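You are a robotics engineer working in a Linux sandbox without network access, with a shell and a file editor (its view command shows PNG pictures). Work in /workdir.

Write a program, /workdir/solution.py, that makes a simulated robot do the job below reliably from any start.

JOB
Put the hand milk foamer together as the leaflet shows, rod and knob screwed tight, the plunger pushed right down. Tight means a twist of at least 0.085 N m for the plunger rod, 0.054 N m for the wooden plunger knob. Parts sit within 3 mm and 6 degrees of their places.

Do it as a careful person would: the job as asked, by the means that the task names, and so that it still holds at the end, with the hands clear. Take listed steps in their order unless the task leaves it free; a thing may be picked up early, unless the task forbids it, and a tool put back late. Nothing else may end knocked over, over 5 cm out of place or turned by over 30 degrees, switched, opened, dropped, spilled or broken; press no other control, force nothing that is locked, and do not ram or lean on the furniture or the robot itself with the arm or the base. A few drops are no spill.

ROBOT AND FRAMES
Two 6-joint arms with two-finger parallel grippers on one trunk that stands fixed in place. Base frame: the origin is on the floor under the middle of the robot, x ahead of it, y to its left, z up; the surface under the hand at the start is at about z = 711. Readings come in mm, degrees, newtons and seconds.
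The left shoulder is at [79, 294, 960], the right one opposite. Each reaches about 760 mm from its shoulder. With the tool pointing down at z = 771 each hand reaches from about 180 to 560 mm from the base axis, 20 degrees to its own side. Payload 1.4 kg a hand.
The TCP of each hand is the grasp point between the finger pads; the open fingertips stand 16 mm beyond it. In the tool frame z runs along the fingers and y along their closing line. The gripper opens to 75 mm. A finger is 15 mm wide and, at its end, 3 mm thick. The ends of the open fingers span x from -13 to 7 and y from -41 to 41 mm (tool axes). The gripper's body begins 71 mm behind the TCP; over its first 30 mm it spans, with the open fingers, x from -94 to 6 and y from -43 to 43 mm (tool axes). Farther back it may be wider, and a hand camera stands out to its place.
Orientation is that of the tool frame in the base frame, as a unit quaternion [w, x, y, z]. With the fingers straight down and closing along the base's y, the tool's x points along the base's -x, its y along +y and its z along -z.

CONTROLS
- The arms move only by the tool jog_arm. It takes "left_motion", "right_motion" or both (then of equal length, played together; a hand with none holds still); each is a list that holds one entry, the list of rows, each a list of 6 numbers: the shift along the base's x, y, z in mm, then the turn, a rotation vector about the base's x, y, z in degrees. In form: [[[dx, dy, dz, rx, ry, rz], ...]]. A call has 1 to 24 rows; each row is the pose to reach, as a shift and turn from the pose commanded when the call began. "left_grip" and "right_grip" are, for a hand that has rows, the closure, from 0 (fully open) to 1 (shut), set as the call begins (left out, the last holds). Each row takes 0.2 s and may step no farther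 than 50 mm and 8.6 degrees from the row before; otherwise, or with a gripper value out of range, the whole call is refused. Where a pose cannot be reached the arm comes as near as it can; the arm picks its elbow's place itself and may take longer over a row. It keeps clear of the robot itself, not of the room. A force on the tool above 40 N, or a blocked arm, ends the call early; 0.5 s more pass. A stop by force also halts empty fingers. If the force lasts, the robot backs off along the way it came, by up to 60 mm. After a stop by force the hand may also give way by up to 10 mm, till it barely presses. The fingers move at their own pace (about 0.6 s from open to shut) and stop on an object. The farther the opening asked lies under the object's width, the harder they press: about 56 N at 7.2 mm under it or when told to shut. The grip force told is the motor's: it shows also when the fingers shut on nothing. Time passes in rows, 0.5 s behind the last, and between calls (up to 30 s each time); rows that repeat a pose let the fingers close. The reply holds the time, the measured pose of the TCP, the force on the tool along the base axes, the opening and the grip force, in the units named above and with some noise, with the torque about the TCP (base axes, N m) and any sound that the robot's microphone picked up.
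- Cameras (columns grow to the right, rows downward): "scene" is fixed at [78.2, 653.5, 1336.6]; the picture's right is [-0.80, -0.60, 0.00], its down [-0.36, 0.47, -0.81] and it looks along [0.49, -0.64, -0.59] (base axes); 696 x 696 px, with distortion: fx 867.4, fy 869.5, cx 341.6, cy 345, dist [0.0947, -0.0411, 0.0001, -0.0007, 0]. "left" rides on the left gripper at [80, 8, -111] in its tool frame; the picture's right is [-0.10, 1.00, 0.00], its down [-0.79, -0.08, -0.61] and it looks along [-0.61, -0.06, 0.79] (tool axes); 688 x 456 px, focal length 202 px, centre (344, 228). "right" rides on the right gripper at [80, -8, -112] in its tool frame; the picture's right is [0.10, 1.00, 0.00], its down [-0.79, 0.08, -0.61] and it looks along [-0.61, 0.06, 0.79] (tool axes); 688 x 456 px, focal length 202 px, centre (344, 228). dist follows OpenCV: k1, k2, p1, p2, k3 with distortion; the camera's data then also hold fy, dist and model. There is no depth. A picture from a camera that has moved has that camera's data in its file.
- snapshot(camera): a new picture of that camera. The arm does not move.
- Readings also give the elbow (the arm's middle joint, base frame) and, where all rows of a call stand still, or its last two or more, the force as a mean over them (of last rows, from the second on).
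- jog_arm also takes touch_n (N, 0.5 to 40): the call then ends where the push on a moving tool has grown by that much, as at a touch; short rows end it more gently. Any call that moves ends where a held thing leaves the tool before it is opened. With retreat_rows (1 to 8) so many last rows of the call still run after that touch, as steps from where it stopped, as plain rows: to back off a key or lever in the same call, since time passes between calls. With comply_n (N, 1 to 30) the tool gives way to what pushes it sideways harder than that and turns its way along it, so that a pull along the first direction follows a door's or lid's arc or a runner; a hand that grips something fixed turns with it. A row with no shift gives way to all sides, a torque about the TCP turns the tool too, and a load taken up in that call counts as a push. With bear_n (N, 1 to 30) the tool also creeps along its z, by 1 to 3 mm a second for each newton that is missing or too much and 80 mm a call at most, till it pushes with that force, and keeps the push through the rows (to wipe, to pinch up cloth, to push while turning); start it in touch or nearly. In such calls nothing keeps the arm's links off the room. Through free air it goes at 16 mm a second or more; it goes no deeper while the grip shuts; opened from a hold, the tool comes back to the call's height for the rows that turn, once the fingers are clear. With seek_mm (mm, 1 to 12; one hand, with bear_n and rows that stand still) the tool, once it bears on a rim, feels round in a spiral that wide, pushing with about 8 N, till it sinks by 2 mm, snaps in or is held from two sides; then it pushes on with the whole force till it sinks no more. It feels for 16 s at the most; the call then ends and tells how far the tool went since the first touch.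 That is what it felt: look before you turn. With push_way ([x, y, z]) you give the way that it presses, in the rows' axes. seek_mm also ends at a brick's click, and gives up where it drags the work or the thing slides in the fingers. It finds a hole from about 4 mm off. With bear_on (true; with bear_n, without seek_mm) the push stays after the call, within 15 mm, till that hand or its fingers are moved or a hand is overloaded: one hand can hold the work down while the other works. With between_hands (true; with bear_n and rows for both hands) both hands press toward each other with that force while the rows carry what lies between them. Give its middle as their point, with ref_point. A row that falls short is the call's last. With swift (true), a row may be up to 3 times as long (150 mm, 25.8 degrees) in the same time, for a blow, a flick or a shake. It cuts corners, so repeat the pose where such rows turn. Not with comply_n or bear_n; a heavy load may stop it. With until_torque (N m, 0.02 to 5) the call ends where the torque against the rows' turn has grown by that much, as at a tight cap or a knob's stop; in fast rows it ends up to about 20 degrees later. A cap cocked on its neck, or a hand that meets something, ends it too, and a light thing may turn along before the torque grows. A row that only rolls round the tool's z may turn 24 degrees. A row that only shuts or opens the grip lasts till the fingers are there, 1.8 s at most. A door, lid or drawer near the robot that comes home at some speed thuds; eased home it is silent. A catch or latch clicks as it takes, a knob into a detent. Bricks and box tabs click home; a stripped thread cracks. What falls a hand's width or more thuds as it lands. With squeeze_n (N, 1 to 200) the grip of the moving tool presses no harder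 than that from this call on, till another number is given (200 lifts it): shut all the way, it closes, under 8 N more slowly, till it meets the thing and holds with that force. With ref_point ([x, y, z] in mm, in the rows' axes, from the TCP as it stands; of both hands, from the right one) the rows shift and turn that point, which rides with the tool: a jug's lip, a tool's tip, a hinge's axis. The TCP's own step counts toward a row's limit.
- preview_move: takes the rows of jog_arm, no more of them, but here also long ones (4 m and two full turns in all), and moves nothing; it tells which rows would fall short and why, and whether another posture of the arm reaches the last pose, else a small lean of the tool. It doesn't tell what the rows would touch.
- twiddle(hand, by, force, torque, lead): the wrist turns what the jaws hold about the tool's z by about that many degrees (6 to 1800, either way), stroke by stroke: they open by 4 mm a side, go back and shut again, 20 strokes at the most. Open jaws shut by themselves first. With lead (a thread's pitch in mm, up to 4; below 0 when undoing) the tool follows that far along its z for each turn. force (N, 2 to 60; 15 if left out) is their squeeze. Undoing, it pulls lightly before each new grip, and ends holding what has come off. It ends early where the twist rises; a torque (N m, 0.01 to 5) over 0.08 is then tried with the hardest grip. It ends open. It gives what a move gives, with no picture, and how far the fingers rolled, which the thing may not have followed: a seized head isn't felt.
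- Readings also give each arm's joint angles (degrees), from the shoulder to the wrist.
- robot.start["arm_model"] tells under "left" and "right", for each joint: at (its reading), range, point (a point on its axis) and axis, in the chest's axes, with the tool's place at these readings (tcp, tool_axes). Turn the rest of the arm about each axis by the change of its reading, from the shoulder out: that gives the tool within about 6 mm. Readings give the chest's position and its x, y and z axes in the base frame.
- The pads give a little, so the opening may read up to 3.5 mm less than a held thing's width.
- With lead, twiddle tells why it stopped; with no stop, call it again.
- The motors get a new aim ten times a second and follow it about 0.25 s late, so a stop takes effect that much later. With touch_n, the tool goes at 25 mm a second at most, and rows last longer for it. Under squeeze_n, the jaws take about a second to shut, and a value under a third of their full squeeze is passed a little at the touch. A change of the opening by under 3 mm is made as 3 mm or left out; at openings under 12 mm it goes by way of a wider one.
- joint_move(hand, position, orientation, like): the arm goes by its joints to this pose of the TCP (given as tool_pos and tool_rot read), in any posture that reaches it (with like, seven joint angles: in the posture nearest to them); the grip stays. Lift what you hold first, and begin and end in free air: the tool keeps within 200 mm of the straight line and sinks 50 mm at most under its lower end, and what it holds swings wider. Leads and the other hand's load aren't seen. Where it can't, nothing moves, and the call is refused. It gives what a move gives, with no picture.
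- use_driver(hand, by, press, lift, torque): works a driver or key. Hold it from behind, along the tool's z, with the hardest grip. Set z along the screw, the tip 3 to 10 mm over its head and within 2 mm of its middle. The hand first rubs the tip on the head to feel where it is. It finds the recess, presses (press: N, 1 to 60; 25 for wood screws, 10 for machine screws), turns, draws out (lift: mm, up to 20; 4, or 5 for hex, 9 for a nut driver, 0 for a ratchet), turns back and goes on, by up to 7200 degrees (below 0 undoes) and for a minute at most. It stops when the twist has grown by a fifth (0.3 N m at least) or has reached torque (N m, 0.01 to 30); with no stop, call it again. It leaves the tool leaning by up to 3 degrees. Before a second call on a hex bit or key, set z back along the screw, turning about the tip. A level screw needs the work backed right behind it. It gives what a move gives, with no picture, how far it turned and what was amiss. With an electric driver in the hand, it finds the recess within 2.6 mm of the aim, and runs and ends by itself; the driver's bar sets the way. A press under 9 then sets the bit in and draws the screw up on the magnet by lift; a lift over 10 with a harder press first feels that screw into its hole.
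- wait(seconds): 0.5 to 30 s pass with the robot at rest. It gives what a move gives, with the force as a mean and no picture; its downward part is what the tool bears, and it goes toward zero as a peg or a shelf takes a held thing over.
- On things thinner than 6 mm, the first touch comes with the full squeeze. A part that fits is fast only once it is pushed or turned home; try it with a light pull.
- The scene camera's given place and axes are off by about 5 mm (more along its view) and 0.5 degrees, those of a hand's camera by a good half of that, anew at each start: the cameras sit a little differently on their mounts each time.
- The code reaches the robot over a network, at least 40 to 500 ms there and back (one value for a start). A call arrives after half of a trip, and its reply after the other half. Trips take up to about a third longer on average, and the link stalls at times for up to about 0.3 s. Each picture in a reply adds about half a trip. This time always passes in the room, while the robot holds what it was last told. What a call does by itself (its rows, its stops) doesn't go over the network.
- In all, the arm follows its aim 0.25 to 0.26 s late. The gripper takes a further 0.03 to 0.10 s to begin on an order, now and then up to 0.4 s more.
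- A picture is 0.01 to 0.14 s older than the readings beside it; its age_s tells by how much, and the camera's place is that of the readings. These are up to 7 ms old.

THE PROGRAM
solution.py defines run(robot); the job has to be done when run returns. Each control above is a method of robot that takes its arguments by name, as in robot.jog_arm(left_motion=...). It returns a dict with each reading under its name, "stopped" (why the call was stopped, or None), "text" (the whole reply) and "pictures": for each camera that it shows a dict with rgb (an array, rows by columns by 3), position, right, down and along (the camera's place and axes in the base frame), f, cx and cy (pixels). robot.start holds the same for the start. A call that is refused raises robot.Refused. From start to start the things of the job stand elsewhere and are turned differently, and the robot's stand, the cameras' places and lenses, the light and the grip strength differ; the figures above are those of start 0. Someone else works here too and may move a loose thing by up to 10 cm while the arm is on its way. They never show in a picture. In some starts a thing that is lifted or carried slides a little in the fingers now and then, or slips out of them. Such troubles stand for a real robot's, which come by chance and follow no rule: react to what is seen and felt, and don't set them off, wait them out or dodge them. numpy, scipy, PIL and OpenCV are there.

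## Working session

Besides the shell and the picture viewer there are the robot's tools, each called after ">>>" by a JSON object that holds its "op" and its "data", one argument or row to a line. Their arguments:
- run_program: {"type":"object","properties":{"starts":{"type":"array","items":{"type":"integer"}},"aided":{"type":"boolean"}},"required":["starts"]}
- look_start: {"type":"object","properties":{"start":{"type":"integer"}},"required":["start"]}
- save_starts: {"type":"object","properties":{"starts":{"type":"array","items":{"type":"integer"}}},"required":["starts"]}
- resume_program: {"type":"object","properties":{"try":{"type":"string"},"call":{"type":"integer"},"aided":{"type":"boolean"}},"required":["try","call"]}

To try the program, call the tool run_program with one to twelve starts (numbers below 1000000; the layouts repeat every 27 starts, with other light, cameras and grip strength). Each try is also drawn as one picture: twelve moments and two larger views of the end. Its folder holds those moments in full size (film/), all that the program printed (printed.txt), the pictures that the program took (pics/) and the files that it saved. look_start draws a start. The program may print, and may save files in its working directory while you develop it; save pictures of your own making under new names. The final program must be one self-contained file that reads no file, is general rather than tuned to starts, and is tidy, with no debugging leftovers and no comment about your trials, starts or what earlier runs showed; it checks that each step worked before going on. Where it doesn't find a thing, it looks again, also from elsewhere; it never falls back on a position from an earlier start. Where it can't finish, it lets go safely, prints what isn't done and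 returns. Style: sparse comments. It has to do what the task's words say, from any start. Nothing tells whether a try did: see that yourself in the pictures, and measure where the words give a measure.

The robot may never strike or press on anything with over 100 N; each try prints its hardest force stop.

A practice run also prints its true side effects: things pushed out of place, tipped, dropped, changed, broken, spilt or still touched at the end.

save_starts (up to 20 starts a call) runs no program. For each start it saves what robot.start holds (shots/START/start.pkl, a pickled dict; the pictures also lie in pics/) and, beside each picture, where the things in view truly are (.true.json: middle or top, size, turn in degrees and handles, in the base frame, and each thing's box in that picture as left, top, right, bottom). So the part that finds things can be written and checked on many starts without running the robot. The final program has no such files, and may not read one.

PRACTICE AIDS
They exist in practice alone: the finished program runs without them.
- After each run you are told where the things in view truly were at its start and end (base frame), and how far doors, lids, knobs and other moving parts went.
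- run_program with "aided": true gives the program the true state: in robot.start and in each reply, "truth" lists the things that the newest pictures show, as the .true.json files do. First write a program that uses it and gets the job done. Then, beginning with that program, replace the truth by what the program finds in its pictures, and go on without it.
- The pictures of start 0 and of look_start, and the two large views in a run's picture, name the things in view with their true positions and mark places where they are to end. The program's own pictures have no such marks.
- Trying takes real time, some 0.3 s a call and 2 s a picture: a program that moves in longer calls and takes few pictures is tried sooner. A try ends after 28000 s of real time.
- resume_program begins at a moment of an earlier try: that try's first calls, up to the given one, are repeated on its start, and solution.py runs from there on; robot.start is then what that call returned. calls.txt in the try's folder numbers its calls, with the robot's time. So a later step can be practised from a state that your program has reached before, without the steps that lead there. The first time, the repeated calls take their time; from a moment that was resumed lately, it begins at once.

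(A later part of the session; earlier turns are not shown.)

```bash
cd /workdir; cat src/f_handling.py
```

```text
# ---------------------------------------------------------------- picking up, fitting and putting down

# Where a thing is gripped: the part, the height of the fingers' lowest corner on it, and its width there.
HOLDS = {
    'holder': (('holder', 12, 67.5), ('handle', 62, 16.6)),
    'beaker': (('beaker', 85, 60),),
    'plate': (('plate', 1.2, 52),),
    'black disc': (('black disc', -5, 52),),
    'spacer': (('spacer', 1.2, 17.8),),
    'red disc': (('red disc', -5, 52),),
    'rod': (('rod', 100, 6.2),),
    'lid': (('lid', 15.5, 22),),
    'knob': (('knob', 5, 26.7),),
}
SQUEEZE = {'holder': 200, 'handle': 200, 'rod': 45}
# Where a hole is felt for: along and across the camera's view, which tells distance least well.
PROBES = ((0, 0), (-1, 0), (1, 0), (-2, 0), (2, 0), (0, 0), (-3, 0), (3, 0), (-0.5, 1), (0.5, -1), (1.5, 1), (-1.5, -1),
          (-4, 0), (4, 0))
Way = collections.namedtuple('Way', 'merit arm pitch part low width pose')
Errand = collections.namedtuple('Errand', 'goal rises ignore')
Sweep = collections.namedtuple('Sweep', 'angle arm part low width grip home')


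def hold(low, pitch):
    """The tool's pose on an upright thing, with the fingers' lowest corner at the height low."""
    across = pitch / 7.5 - 1
    drop = max((edge - across) * np.sin(pitch * RAD) for edge in (6.5, -5.9))
    return frame((low + drop) * UP, attitude(0, pitch)) @ inverse(frame([across, 0, 16]))


def opened(width, by=22):
    return min(FULL_WIDTH, width + by)


class Hands:
    def __init__(self, world, finder):
        self.world, self.finder = world, finder
        self.spot = Body(world.belief, 'table')
        self.way, self.held = None, None

    def ways(self, body):
        """All ways to grip a thing where it stands, best first."""
        w, found = self.world, []
        for name, low, width in HOLDS['rod' if w['rod'].parent is body else body.name]:
            part = w[name]
            low = max(low, TABLE + 1.2 - part.point()[2])
            for arm, pitch in itertools.product(w.arms, (0, 15, 30, 45)):
                for merit, T in w.stances(arm, part.point(), hold(low, pitch), (0, 45), width=opened(width),
                                          between=w.group(part) if name == 'plate' else [part]):
                    if body.name == 'holder':
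                        in_line = abs(T[:3, 1] @ unit(w['handle'].point() - body.point()))
                        merit += 3 * in_line if name == 'handle' else -5 if in_line < 0.7 else -np.inf
                    if merit > -np.inf:
                        found.append(Way(merit - pitch / 6, arm, pitch, part, low, width, T))
        return sorted(found, key=lambda way: -way.merit)

    def choose(self, body, errands):
        """The best way to grip a thing for the first of these errands that can be done, and the path to there."""
        w, kinds = self.world, {}
        for way in self.ways(body):
            kinds.setdefault((way.arm, way.pitch, way.part), way)
        for goal, rises, ignore in errands:
            rated = []
            for way in kinds.values():
                there = w.stances(way.arm, goal, shifted(way.pose, -body.point()), rises,
                                  width=opened(way.width, 16), ignore=ignore + w.group(body))
                rated += [way._replace(merit=way.merit + merit) for merit, _ in there[:1]]
            for way in sorted(rated, key=lambda way: -way.merit):
                path = w.plan(way.arm, shifted(way.pose, 45 * UP), width=opened(way.width))
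                if path:
                    return way, path
                del kinds[way.arm, way.pitch, way.part]
        raise Trouble(f'no hand can get at the {body.name}')

    def take(self, body, errands):
        way, path = self.choose(body, errands)
        w, arm, part = self.world, way.arm, way.part
        grip = shifted(way.pose, -part.point())
        w.make_room(arm)
        w.go(arm, path, opened(way.width))
        for rise in (16, 0):
            self.finder.confirm(arm, part)
            if norm(part.point() + grip[:3, 3] - way.pose[:3, 3]) > 12:
                raise Moved(f'the {body.name} stands aside')
            arm.slide(shifted(grip, part.point() + rise * UP), 10 if rise else 6)
        for _ in range(4):
            self.finder.confirm(arm, part)
            miss = part.point() + grip[:3, 3] - arm.pose()[:3, 3]
            if norm(miss * [1, 1, 1.4]) < 1.7:
                break
            arm.inch(arm.pose()[:3, 3], miss)
        self.shut(arm, part, way.width, SQUEEZE.get(part.name, 30))
        base, self.way, self.held = body.parent, way, body
        body.hand_to(arm)
        arm.slide(shifted(arm.pose(), 24 * UP), 6)
        if base:
            base.jolt(3)
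        self.check_grip(1.0, carried=True)

    def shut(self, arm, part, width, squeeze):
        arm.grip(0, squeeze_n=squeeze)
        if not -4.5 < arm.width - width < 2.5:
            self.open_and_rise(arm, opened(width))
            part.jolt(4)
            raise Trouble(f'the fingers missed the {part.name}')

    def check_grip(self, shaken=0.0, *restless, carried=False):
        """Looks how the held thing lies in the fingers, or finds that it has gone."""
        w, way, body = self.world, self.way, self.held
        if way.arm.width < way.width - 4.5:
            body.settle(TABLE, 0)
            body.known = False
            self.let_go()
            raise Trouble(f'the {body.name} slipped out of the fingers')
        for amount in (shaken, 1, 2):
            if amount:
                body.loosen(amount * np.array([1.5, 1.5, 1.5, 1.5, 2, 1]), carry(inverse(body.local()), 10 * UP))
            w.look(way.arm, *[body] * (amount > 0), *restless, carried=carried)
            if w.match(body) > FOUND:
                return

    def upright(self):
        """The tool's pose, relative to the foot of what it holds, that stands that thing upright."""
        foot = self.held.point()
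        return shifted(turned(self.way.arm.pose(), swing(self.held.pose()[:3, 2], UP), foot), -foot)

    def bring(self, errand):
        """Carries the held thing to the highest of the errand's rises over its goal; False if that is out of reach.
        Over other parts, a thing that can slide far in the fingers is given room for that."""
        w, arm, (goal, rises, ignore) = self.world, self.way.arm, errand
        may_slide = bool(ignore) and self.way.part.shape.height - self.way.low > 25
        for _, T in w.stances(arm, goal, self.upright(), rises, ignore=ignore, width=opened(self.way.width, 16))[:6]:
            higher = shifted(T, (rises[-1] + 16) * UP)
            roomy = may_slide and arm.solve(higher, 1) is not None and w.clearance(arm, higher)[0] > MARGIN_LOADED
            path = roomy and w.plan(arm, higher) or w.plan(arm, shifted(T, rises[-1] * UP))
            if path:
                w.make_room(arm)
                w.go(arm, path)
                self.check_grip(0.5, carried=True)
                return True
        return False

    def open_and_rise(self, arm, width):
        arm.grip(width, squeeze_n=200)
        above = self.world.raised(arm, arm.pose(), arm.pose()[2, 3] + 45)
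        if above is not None:
            arm.slide(above)

    def let_go(self):
        way, self.way, self.held = self.way, None, None
        self.open_and_rise(way.arm, opened(way.width, 16))

    def set_down(self, errands):
        """Stands the held thing on the first of these places that is in reach."""
        arm, body = self.way.arm, self.held
        spot = next((errand.goal for errand in errands if self.bring(errand)), None)
        if spot is None:
            raise Trouble(f'there is no room to put the {body.name} down')
        self.spot.put(None, frame(spot), np.zeros(6))
        self.hover(self.spot, 4, 3)
        self.check_grip()
        arm.inch(body.point(), (TABLE - 1.5 - body.point()[2]) * UP, learn=False)
        body.settle(TABLE, 1.5)
        self.let_go()
        self.finder.confirm(arm, body)

    def over(self, target, height):
        """The tool's pose that holds its load on the target's axis at that height."""
        foot = self.held.point()
        T = turned(self.way.arm.pose(), swing(self.held.pose()[:3, 2], target.pose()[:3, 2]), foot)
        return shifted(T, target.point(height) - foot)

    def hover(self, target, height, within, aside=0.0):
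        arm, body = self.way.arm, self.held
        for count in range(7):
            miss = target.point(height) + aside - body.point()
            lean = rotvec(swing(body.pose()[:3, 2], target.pose()[:3, 2]))
            if norm(miss[:2]) < within and abs(miss[2]) < 1 and norm(lean) < 1.5:
                return
            if (norm(miss) > 5 or norm(lean) > 2.5) and count < 3:
                arm.slide(shifted(self.over(target, height + 2), aside), 4)
                self.check_grip()
            else:
                arm.inch(body.point(), miss * min(1, 5 / norm(miss)), lean)

    def watch(self, target, dragged, play=None):
        """Looks at the held thing after it has touched its target. Gives where its foot is on the target."""
        target.jolt(dragged)
        if play:
            self.held.tie(target, play)
        self.check_grip(0, target.root())
        return self.held.seen_from(target)

    def sink(self, target, mouth, enough):
        """Lets the held thing down on the target's mouth while it goes deeper. Gives where its foot gets to."""
        foot, least = self.held.seen_from(target), 0.2
        for count in itertools.count():
            self.way.arm.inch(self.held.point(), -np.clip(foot[2] - mouth + 4, 4, 7) * UP, learn=False)
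            foot = self.watch(target, 1.2)
            depth = mouth - foot[2]
            if not (least < depth < enough or count == 0 and depth < -1):
                return foot
            least = max(depth + 1.5, least)

    def caught(self, target, fit):
        """Lifts the held thing to see whether the plunger comes along, and sets it back unless that stays behind.
        Gives None if the picture does not tell."""
        w, arm, body = self.world, self.way.arm, self.held
        start = arm.pose()
        arm.slide(shifted(start, (25 if target is w['plate'] else 42) * UP), 6)
        plunger = w.group(target) if target is w['plate'] else [target]
        stayed, risen = w.compare(w.snap(arm), plunger, body.point() - target.point(fit.seat))
        verdict = True if risen > max(stayed, 0.33) else False if stayed > max(risen, 0.22) else None
        if verdict is not False:
            arm.slide(start, 4)
            arm.inch(body.point(), np.clip(fit.seat - 1.5 - body.seen_from(target)[2], -5, 0) * UP, learn=False)
        self.watch(target, 2.5)
        return verdict

    def enter(self, target, fit):
        """Feels for the target's mouth with the held thing, at one point after another, till it goes on."""
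        arm, body, start, unsure, drift = self.way.arm, self.held, target.point(), 0, np.zeros(3)
        threaded = fit.mouth - fit.seat < 5
        view = unit((body.point() - arm.camera()[:3, 3]) * [1, 1, 0])
        for count, (along, across) in enumerate(PROBES):
            aside = fit.play * (along * view + across * np.cross(UP, view)) - 0.6 * drift
            aim = target, fit.mouth + 2 + 1.5 * threaded, 0.45 * fit.play, aside
            self.hover(*aim)
            self.watch(target, 0.5)
            self.hover(*aim)
            foot = self.sink(target, fit.mouth, min(5.5, 0.7 * (fit.mouth - fit.seat)))
            # The soft arm strays sideways as it presses; later probes allow for that.
            drift += (np.clip(body.point() - target.point() - aside, -4, 4) * [1, 1, 0] - drift) / (count + 1)
            verdict = self.caught(target, fit) if threaded else fit.mouth - foot[2] > 5.5 or None
            unsure += verdict is None and foot[2] - fit.seat < 1.1 and norm(foot[:2]) < 1.8
            if verdict or unsure == 3:
                return
            if verdict is None:
                arm.inch(body.point(), (3 + np.clip(fit.mouth - foot[2], 1, 4)) * UP, learn=False)
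                self.watch(target, 0.7)
            if norm(target.point() - start) > 20:
                break
            if count % 4 == 2:
                arm.slide(self.over(target, fit.mouth + 15), 6)
                self.check_grip(0.7)
        self.withdraw(target, fit)

    def withdraw(self, target, fit):
        self.way.arm.slide(self.over(target, fit.mouth + 15), 6)
        raise Trouble(f'the {self.held.name} does not go on the {target.name}')

    def lower(self, target, height, play):
        """Slides the held thing along the target's axis down to that height. Gives how far short it stays."""
        now = self.held.seen_from(target)[2]
        for _ in range(2 + int((now - height) / 30)):
            if now > height + 1.5:
                self.way.arm.slide(self.over(target, max(height, now - 35)), 4)
                now = self.watch(target, 1.5, play)[2]
        return now - height

    def arc(self, arm, about, angle, step, shift=0):
        start, shares = arm.pose(), np.linspace(0, 1, int(abs(angle) / step) + 2)[1:]
        path = [arm.solve(shifted(turned(start, rot(UP * angle * t), about), shift * t)) for t in shares]
        return list(itertools.takewhile(lambda q: q is not None, path))

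    def sweep(self, part, low, width, pitches):
        """The widest clear sweep of a hand round a part that it grips at the height low, or None."""
        w, best = self.world, None
        for arm, pitch in itertools.product(w.arms, pitches):
            ahead = np.arctan2(*(part.point() - arm.shoulder)[1::-1]) / RAD
            grips = [frame(R=rot([0, 0, ahead + yaw])) @ hold(low, pitch) for yaw in range(-105, 106, 10)]
            poses = [shifted(grip, part.point()) for grip in grips]
            outward, angle = unit((part.point() - arm.shoulder) * [1, 1, 0]), -10
            for grip, T, gap in zip(grips, poses, w.clearance(arm, poses, opened(width), between=[part])):
                fine = gap > 10 and all(arm.solve(shifted(T, d), 1) is not None for d in (8 * outward, -6 * UP))
                angle = angle + 10 if fine else -10
                above = [shifted(T, h * UP) for h in np.linspace(10, part.shape.height - low + 25, 5)]
                if (angle > (best.angle if best else 20) and arm.solve(above[-1], 1) is not None
                        and w.clearance(arm, above, opened(width), between=[part]).min() > 7):
                    best = Sweep(angle, arm, part, low, width, grip, part.point())
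        return best

    def go_round(self, sweep):
        self.world.make_room(sweep.arm)
        self.world.travel(sweep.arm, shifted(sweep.grip, sweep.part.point() + 18 * UP), width=opened(sweep.width))
        self.finder.confirm(sweep.arm, sweep.part)

    def stroke(self, sweep, press, angle):
        """Turns a part clockwise while pressing it down, and swings back open. Gives the turn and the twist met."""
        arm, part, angle = sweep.arm, sweep.part, min(angle, sweep.angle)
        arm.slide(shifted(sweep.grip, part.point()), 6)
        self.shut(arm, part, sweep.width, 200)
        start, swift, twists = arm.pose(), angle > 100, []
        axis = carry(start, carry(inverse(start), part.point(sweep.low + 8)) * [1, 0, 1])
        # The work tends to creep over the table, so each long stroke draws it back a little.
        homeward = (sweep.home - part.point()) * [1, 1, 0] * swift
        path = self.arc(arm, axis, -angle, 11 if swift else 4, homeward / max(3, norm(homeward) / 3))
        arm.lean(0, press)
        for piece in np.array_split(path, 1 if swift else 3) if len(path) > 2 else ():
            arm.follow(piece, turn=13, press=press, rest=False, swift=swift)
            twists.append(arm.torque[2])
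        arm.lean(press, 0)
        arm.grip(opened(sweep.width))
        back = rotvec(start[:3, :3] @ arm.pose()[:3, :3].T)[2] % 360
        part.jolt(2.5)
        if not twists or back > 300:
            raise Trouble(f'the {part.name} is out of reach')
        arm.follow(self.arc(arm, axis, back, 14) or [arm.q], turn=16, swift=True)
        return back, np.mean(twists[-2:])
```

```bash
cd /workdir; cat src/g_job.py
```

```text
# ---------------------------------------------------------------- the job

# What goes on what: the heights of the target's mouth and of the seat, the play at the mouth and in the seat.
Fit = collections.namedtuple('Fit', 'target mouth seat play slack')
FITS = {
    'beaker': Fit('holder', 40, 5, 1.6, 0.8),
    'black disc': Fit('plate', 37, 8.7, 1.1, 0.12),
    'spacer': Fit('plate', 37, 13.7, 1.1, 0.12),
    'red disc': Fit('plate', 37, 23.7, 1.1, 0.12),
    'rod': Fit('plate', 37, 35, 1.1, 0.1),
    'plate': Fit('beaker', 115, 5, 1.6, 1.0),
    'lid': Fit('rod', 133, 73.3, 1.1, 0.25),
    'knob': Fit('rod', 133, 130, 1.1, 0.05),
}
# The turn that runs a thread down, with some to spare, and the part's height when it is home.
THREADS = {'rod': (2400, 29), 'knob': (2300, 125)}
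REACH = {0: 440, 15: 490, 30: 550, 45: 610}


class Job:
    def __init__(self, robot):
        self.world = World(robot)
        self.finder = Finder(self.world)
        self.hands = Hands(self.world, self.finder)
        self.turned, self.rod_tight = {'rod': 0, 'knob': 0}, False

    def free_spots(self, body):
        """Places on the table where a thing fits, its present one first, and the gap that each leaves round it."""
        w, edge = self.world, max(body.shape.radius, 20) + 5
        spots = box_points(np.arange(w.front + edge, w.back - edge, 8), np.arange(w.left_end - edge, -430, -6), [TABLE])
        spots = np.vstack([[*body.point()[:2], TABLE], spots])
        gap = w.gaps(body, spots)
        gap[0] *= not self.overhangs(body, 3)
        return spots, gap

    def overhangs(self, body, by=9):
        return body.shape.radius - self.world.inside(body.point()) > by

    @staticmethod
    def best_spots(spots, merit):
        chosen = []
        while len(chosen) < 12 and merit.max() > -np.inf:
            chosen.append(Errand(spots[merit.argmax()], (0, 22), []))
            merit = np.where(norm(spots - chosen[-1].goal, axis=1) > 35, merit, -np.inf)
        return chosen

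    def shoulder_distances(self, spots):
        return np.array([norm((spots - arm.shoulder)[:, :2], axis=1) for arm in self.world.arms])

    def work_spots(self, body, guests, later, stay):
        """Where to build on a thing: under a hand that can turn there, within reach of the guests that go on it, and
        not in the way to these or to the things taken later. stay is the merit of leaving it where it is."""
        w = self.world
        spots, gap = self.free_spots(body)
        far = self.shoulder_distances(spots)
        near, height = far.min(0), 120 if body is w['holder'] else 40
        merit = np.minimum(gap, 45) / 3 - np.maximum(near - 400, 0) / 6 - np.maximum(330 - near, 0) / 6
        merit -= np.maximum(body.shape.radius + 16 - w.inside(spots), 0) / 3
        merit += stay * (norm(spots - spots[0], axis=1) < (1 if stay > 0 else 30))
        merit[(gap < 8) | (near > 470)] = -np.inf
        for shape, T in w.fixtures.values():
            room = np.min([shape.distance(carry(inverse(T), spots + h * UP)) for h in (200, 330)], 0)
            merit -= np.maximum(130 - room, 0) / 2
        if body is not w['holder']:
            merit -= np.maximum(150 - norm(spots - w['holder'].point(), axis=1), 0) / 6
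            merit -= 14 * (self.shoulder_distances(w['holder'].point()[None])[far.argmin(0), 0] > 610)
        keep = np.flatnonzero(merit > -np.inf)
        hand = np.vstack([PALM_SKIN[::2], *both_fingers(FINGER_SKIN[::3], 60)])
        for name in guests + later:
            best = np.full(len(keep), -25.0)
            for way in self.hands.ways(w[name])[:60] if w[name].root().known else ():
                X = carry(way.pose, hand)
                room = np.maximum(norm(X[:, None, :2] - spots[keep, :2], axis=2) - body.shape.radius,
                                  X[:, 2:] - TABLE - height).min(0)
                stretch = np.clip(far[w.arms.index(way.arm), keep] - REACH[way.pitch] + 60, 0, 60) * (name in guests)
                best = np.maximum(best, way.merit - 1.2 * np.maximum(25 - room, 0) - stretch / 4)
            merit[keep] += best
        return self.best_spots(spots, merit)

    def relay_spots(self, body):
        spots, gap = self.free_spots(body)
        merit = np.minimum(gap, 50) - self.shoulder_distances(spots).max(0) / 2
        return self.best_spots(spots, np.where(gap > 10, merit, -np.inf))

    def station(self, name, guests, later, stay=12):
        """Puts a thing where it can be built on."""
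        body, hands = self.world[name], self.hands
        self.finder.find(body)
        spots = self.work_spots(body, guests, later, stay)
        if not spots:
            raise Trouble(f'there is no room to build on the {name}')
        if not hands.held and norm(spots[0].goal - body.point()) < 5:
            return
        spots += self.relay_spots(body)
        if not hands.held:
            hands.take(body, spots)
        hands.set_down(spots)
        if self.shoulder_distances(body.point()[None]).min() > 475:
            raise Trouble(f'the {name} is still too far away')

    def fetch(self, body, errand):
        """Brings a thing over its goal, by way of the table where no one grip will do. False if that fails."""
        hands = self.hands
        for _ in range(2):
            if not hands.held:
                self.finder.find(body)
                hands.take(body, [errand] + self.relay_spots(body))
            if hands.bring(errand):
                return True
            hands.set_down(self.relay_spots(body))
        return False

    def fit(self, name):
        w, hands, fit = self.world, self.hands, FITS[name]
        body, target = w[name], w[fit.target]
        seated = target, frame(fit.seat * UP), [fit.slack, fit.slack, 0.3, 0.15, 0.15, 1]
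        self.finder.find(target)
        # What has left the fingers right over its seat may have fallen into place.
        if body.parent is None and norm(body.seen_from(target)[:2]) < 15:
            body.put(*seated)
            target.jolt(3)
        if body.parent is target:
            return self.finder.confirm_seat(body)
        if hands.held is body and self.overhangs(target.root()):
            hands.set_down(self.relay_spots(body))
        if hands.held is not body and (hands.held or self.overhangs(target.root())):
            self.station(target.root().name, [name], [], -100)
        mates = [b for b in w.group(target.root()) if b.name != 'handle']
        if not self.fetch(body, Errand(target.point(fit.mouth), (fit.seat - fit.mouth, 18), mates)):
            self.station(target.root().name, [name], [], -100)
            raise Trouble(f'the {name} could not be brought to the {target.name}')
        above = max(2.5, 1.5 - hands.way.low)
        self.finder.confirm(hands.way.arm, target)
        hands.enter(target, fit)
        if name not in THREADS and hands.lower(target, fit.seat + above + 8 * (name == 'lid'), fit.slack + 0.3) > 8:
            hands.withdraw(target, fit)
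        if name == 'lid':
            hands.lower(w['beaker'], 107.3 + above, None)
        body.put(*seated)
        hands.let_go()
        target.jolt(1)
        self.finder.confirm_seat(body)

    def reach_round(self, name, low, width):
        """Puts an open hand round a part; first moves the work if no hand can turn it where it stands."""
        part = self.world[name]
        self.finder.find(part)
        sweep = None if self.hands.held or self.overhangs(part.root()) else self.hands.sweep(part, low, width, (0, 15))
        if sweep is None:
            self.station(part.root().name, [], [], -100)
            raise Trouble(f'there was no room to turn the {name}')
        self.hands.go_round(sweep)
        return sweep

    def turn(self, sweep, press, angle):
        part, name = sweep.part, sweep.part.name
        angle, twist = self.hands.stroke(sweep, press, angle)
        self.turned[name] += angle
        total, home = THREADS[name]
        height = np.interp(self.turned[name], [0, total - 150], [FITS[name].seat, home])
        part.put(part.parent, frame(height * UP), part.play)
        self.finder.confirm(sweep.arm, part)
        if self.overhangs(part.root()):
            raise Trouble(f'the {part.root().name} has crept to the edge of the table')
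        return angle, twist

    def run_down(self, sweep):
        name = sweep.part.name
        while self.turned[name] < THREADS[name][0]:
            self.turn(sweep, 7, max(THREADS[name][0] - self.turned[name] + 5, 110))

    def tighten(self, sweep, presses, twist):
        """Turns a part, pressed down, till what it is screwed to slips on its base; that slip limits the twist.
        The press grows within the given range for as long as the twist is not met."""
        name, total, met = sweep.part.name, 0, 0
        for count in range(10):
            angle, felt = self.turn(sweep, np.interp(count - met, (2, 9), presses), 70)
            total, met = total + angle, met + (felt > twist)
            if met >= 2 and total > 130:
                return
        self.turned[name] = THREADS[name][0] - 400
        raise Trouble(f'the {name} is not tight')

    def screw_rod(self):
        shaft = self.reach_round('rod', 84, 6.2)
        self.run_down(shaft)
        foot = self.hands.sweep(shaft.part, 14, 14, (-20,))
        if foot:
            self.hands.go_round(foot)
            self.tighten(foot, (28, 33), 0.105)
            self.rod_tight = True
        else:
            # The fingers slip on the thin shaft; the rest of the twist comes later, through the knob.
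            self.tighten(shaft, (18, 22), 0.045)

    def screw_knob(self):
        sweep = self.reach_round('knob', 5, 26.7)
        self.run_down(sweep)
        self.tighten(sweep, *(((18, 23), 0.075) if self.rod_tight else ((22, 25), 0.1)))
        self.hands.open_and_rise(sweep.arm, opened(sweep.width))
        self.finder.confirm_seat(sweep.part)

    def leave(self):
        if self.hands.held:
            self.hands.set_down(self.relay_spots(self.hands.held))
        for arm in self.world.arms:
            self.world.park(arm)

    def steps(self):
        stack = ['black disc', 'spacer', 'red disc', 'rod']
        return [
            ('finding the parts', self.finder.survey),
            ('setting out the holder', self.station, 'holder', ['beaker', 'lid', 'knob'], ['plate'] + stack),
            ('the beaker in the holder', self.fit, 'beaker'),
            ('setting out the foot plate', self.station, 'plate', stack, []),
            *((f'the {name} on the stud', self.fit, name) for name in stack),
            ('screwing the rod tight', self.screw_rod),
            ('the plunger in the beaker', self.fit, 'plate'),
            ('the lid over the rod', self.fit, 'lid'),
            ('the knob on the rod', self.fit, 'knob'),
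            ('screwing the knob tight', self.screw_knob),
        ]

    def attempt(self, step, *args):
        """Tries a step several times. Gives what went wrong last, or None if it worked."""
        troubles = []
        while len(troubles) < 9 and (len(troubles) < 4 or len(set(troubles[-4:])) > 1):
            try:
                if self.hands.held:
                    self.hands.check_grip(0.5)
                return step(*args)
            except (Trouble, self.world.robot.Refused) as error:
                troubles.append(str(error))
                print('Setback:', error)
        return troubles[-1]


def run(robot):
    job = Job(robot)
    steps = job.steps()
    for number, (_, step, *args) in enumerate(steps):
        trouble = job.attempt(step, *args)
        if trouble:
            print(f'Giving up: {trouble}. Not done:', '; '.join(label for label, *_ in steps[number:]))
            break
    else:
        print('The foamer is put together.')
    if job.attempt(job.leave):
        print('The hands could not be taken clear.')
```

```bash
cd /workdir; sed -n 1,105p src/d_world.py
```

```text
# ---------------------------------------------------------------- the table and what is on it

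FOUND, SURE = 0.42, 0.56
SEEN = 0.12
MARGIN_LOADED, MARGIN_EMPTY = 18.0, 40.0
ALOFT = 930.0
FINGER_SKIN = np.array([[5 + a * (back - 5), b * thick * (1 - 0.4 * a), z]
                        for z, back, thick in ((16, -7, 3), (6, -16, 4.5), (-6, -25, 7), (-18, -32, 10), (-30, -40, 15),
                                               (-42, -48, 20), (-54, -75, 25), (-64, -94, 25))
                        for a in (0, 0.33, 0.67, 1) for b in (0, 1)])
PALM_SKIN = np.vstack([box_points(np.linspace(-94, 6, 8), np.linspace(-46, 46, 7), (-62, -96)),
                       box_points((-74, -44, -14), (-30, 0, 30), (-125, -160, -200)),
                       box_points((10, 30, 50), (-10, 10), (-114,)),
                       box_points((68, 96), (-20, 0, 20), (-104, -130))])


class World:
    def __init__(self, robot):
        self.robot, self.belief = robot, Belief()
        self.arms = [Arm(robot, self.belief, side) for side in ('left', 'right')]
        self.left, self.right = self.arms
        self.things = {name: Body(self.belief, name, shape) for name, shape in SHAPES.items()}
        self.fixtures = {}
        self.front, self.back, self.left_end = 300.0, 740.0, 460.0

    def __getitem__(self, name):
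        return self.things[name]

    def present(self):
        return [b for b in self.things.values() if b.known and b.root().known]

    def group(self, body):
        return [b for b in self.present() if b.rides_on(body)]

    def gaps(self, body, spots):
        """The room left round a thing if it stood at each of these spots."""
        solids = [(b.shape, b.pose()) for b in self.present() if not b.rides_on(body)] + list(self.fixtures.values())
        return np.min([np.full(len(spots), 500.0)] + [shape.distance(carry(inverse(T), spots + h * UP))
                       for shape, T in solids for h in (5, 25, 60)], 0) - body.shape.radius

    def calibrate(self, arm, pictures):
        """Finds how the camera truly sits on the hand, from the fingers in several pictures laid over each other."""
        blend = Picture({'rgb': np.mean([p.rgb for p in pictures], 0), 'f': pictures[0].f,
                         'cx': pictures[0].centre[0] + 0.5, 'cy': pictures[0].centre[1] + 0.5})
        rows = carry_rows(inverse(arm.told_mount), finger_outline(arm.width))
        e = blend.match(rows, np.zeros(3), np.diag(np.square([3, 3, 3, 0.25, 0.25, 0.25])))[0]
        arm.mount = arm.told_mount @ inverse(frame(e[:3], rot(e[3:])))

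    def take_room(self, arm, picture):
        def doubt():
            J = arm.jacobian(np.zeros(3))[3:]
            return J, J @ self.belief.P @ J.T

        J, S = doubt()
        R = arm.camera()[:3, :3]
        turn, noise = picture.room_turn(R, S)
        if turn @ np.linalg.solve(S + noise, turn) > 20:
            return
        H, R = np.linalg.inv(noise), rot(turn) @ R
        if norm(turn) > 1:
            self.belief.update(J, H, H @ turn, narrow=False)
        self.belief.update(doubt()[0], H, H @ rotvec(R @ arm.camera()[:3, :3].T))

    def snap(self, arm, picture=None):
        """Takes a picture, or one taken at the present posture, and works out the camera's pose for it."""
        picture = picture or arm.picture()
        self.take_room(arm, picture)
        picture.camera = arm.camera()
        return picture

    @staticmethod
    def unhidden(rows, eye, solids):
        for shape, T in solids:
            X, spot = carry(inverse(T), rows[:, :3]), carry(inverse(T), eye)
            ray, middle = unit(X - spot), shape.height / 2 * UP - spot
            near = norm(np.cross(ray, middle), axis=1) < np.hypot(shape.radius, shape.height / 2)
            if near.any():
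                near[near] = shape.hides(X[near], spot)
                rows = rows[~near]
        return rows

    def edges_of(self, body, camera, picture):
        """The edges of a thing that the picture should show, in the camera's frame, and their share of all."""
        T = body.pose()
        eye = carry(inverse(T), camera[:3, 3])
        rows = carry_rows(T, body.shape.outline(eye, max(0.8, 2 * norm(eye - body.shape.height / 2 * UP) / picture.f)))
        solids = [(b.shape, b.pose()) for b in self.present() if b is not body and not b.shape.clear]
        shown = self.unhidden(rows[picture.shows(carry(inverse(camera), rows[:, :3]))], camera[:3, 3], solids)
        return carry_rows(inverse(camera), shown), len(shown) / max(len(rows), 1)

    def template(self, picture, bodies, move, screens=()):
        """The edges and coloured dots of some things after a move, in the camera's frame; none from behind glass."""
        eye, edges, dots = picture.camera[:3, 3], [], []
        solids = [(b.shape, move @ b.pose()) for b in bodies] + [(b.shape, b.pose()) for b in screens]
        for i, (shape, T) in enumerate(solids[:len(bodies)]):
            spot, others = carry(inverse(T), eye), solids[:i] + solids[i + 1:]
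            rows = shape.outline(spot, np.clip(3 * norm(spot) / picture.f, 2, shape.radius / 2 + 2))
            rows[:, 6] = np.where(rows[:, 6] < 0, 2, shape.clear)
            # Glass is known by its printed lines from near by, and by its tint from afar.
            lined = shape.clear and norm(spot - shape.height / 2 * UP) < 200
            edges.append(self.unhidden(carry_rows(T, rows[lined | (rows[:, 6] < 2)]), eye, others))
            dots.append(self.unhidden(carry_rows(T, shape.patches(spot)[:0 if lined else None]), eye, others))
        edges, dots = (carry_rows(inverse(picture.camera), np.vstack(rows)) for rows in (edges, dots))
```

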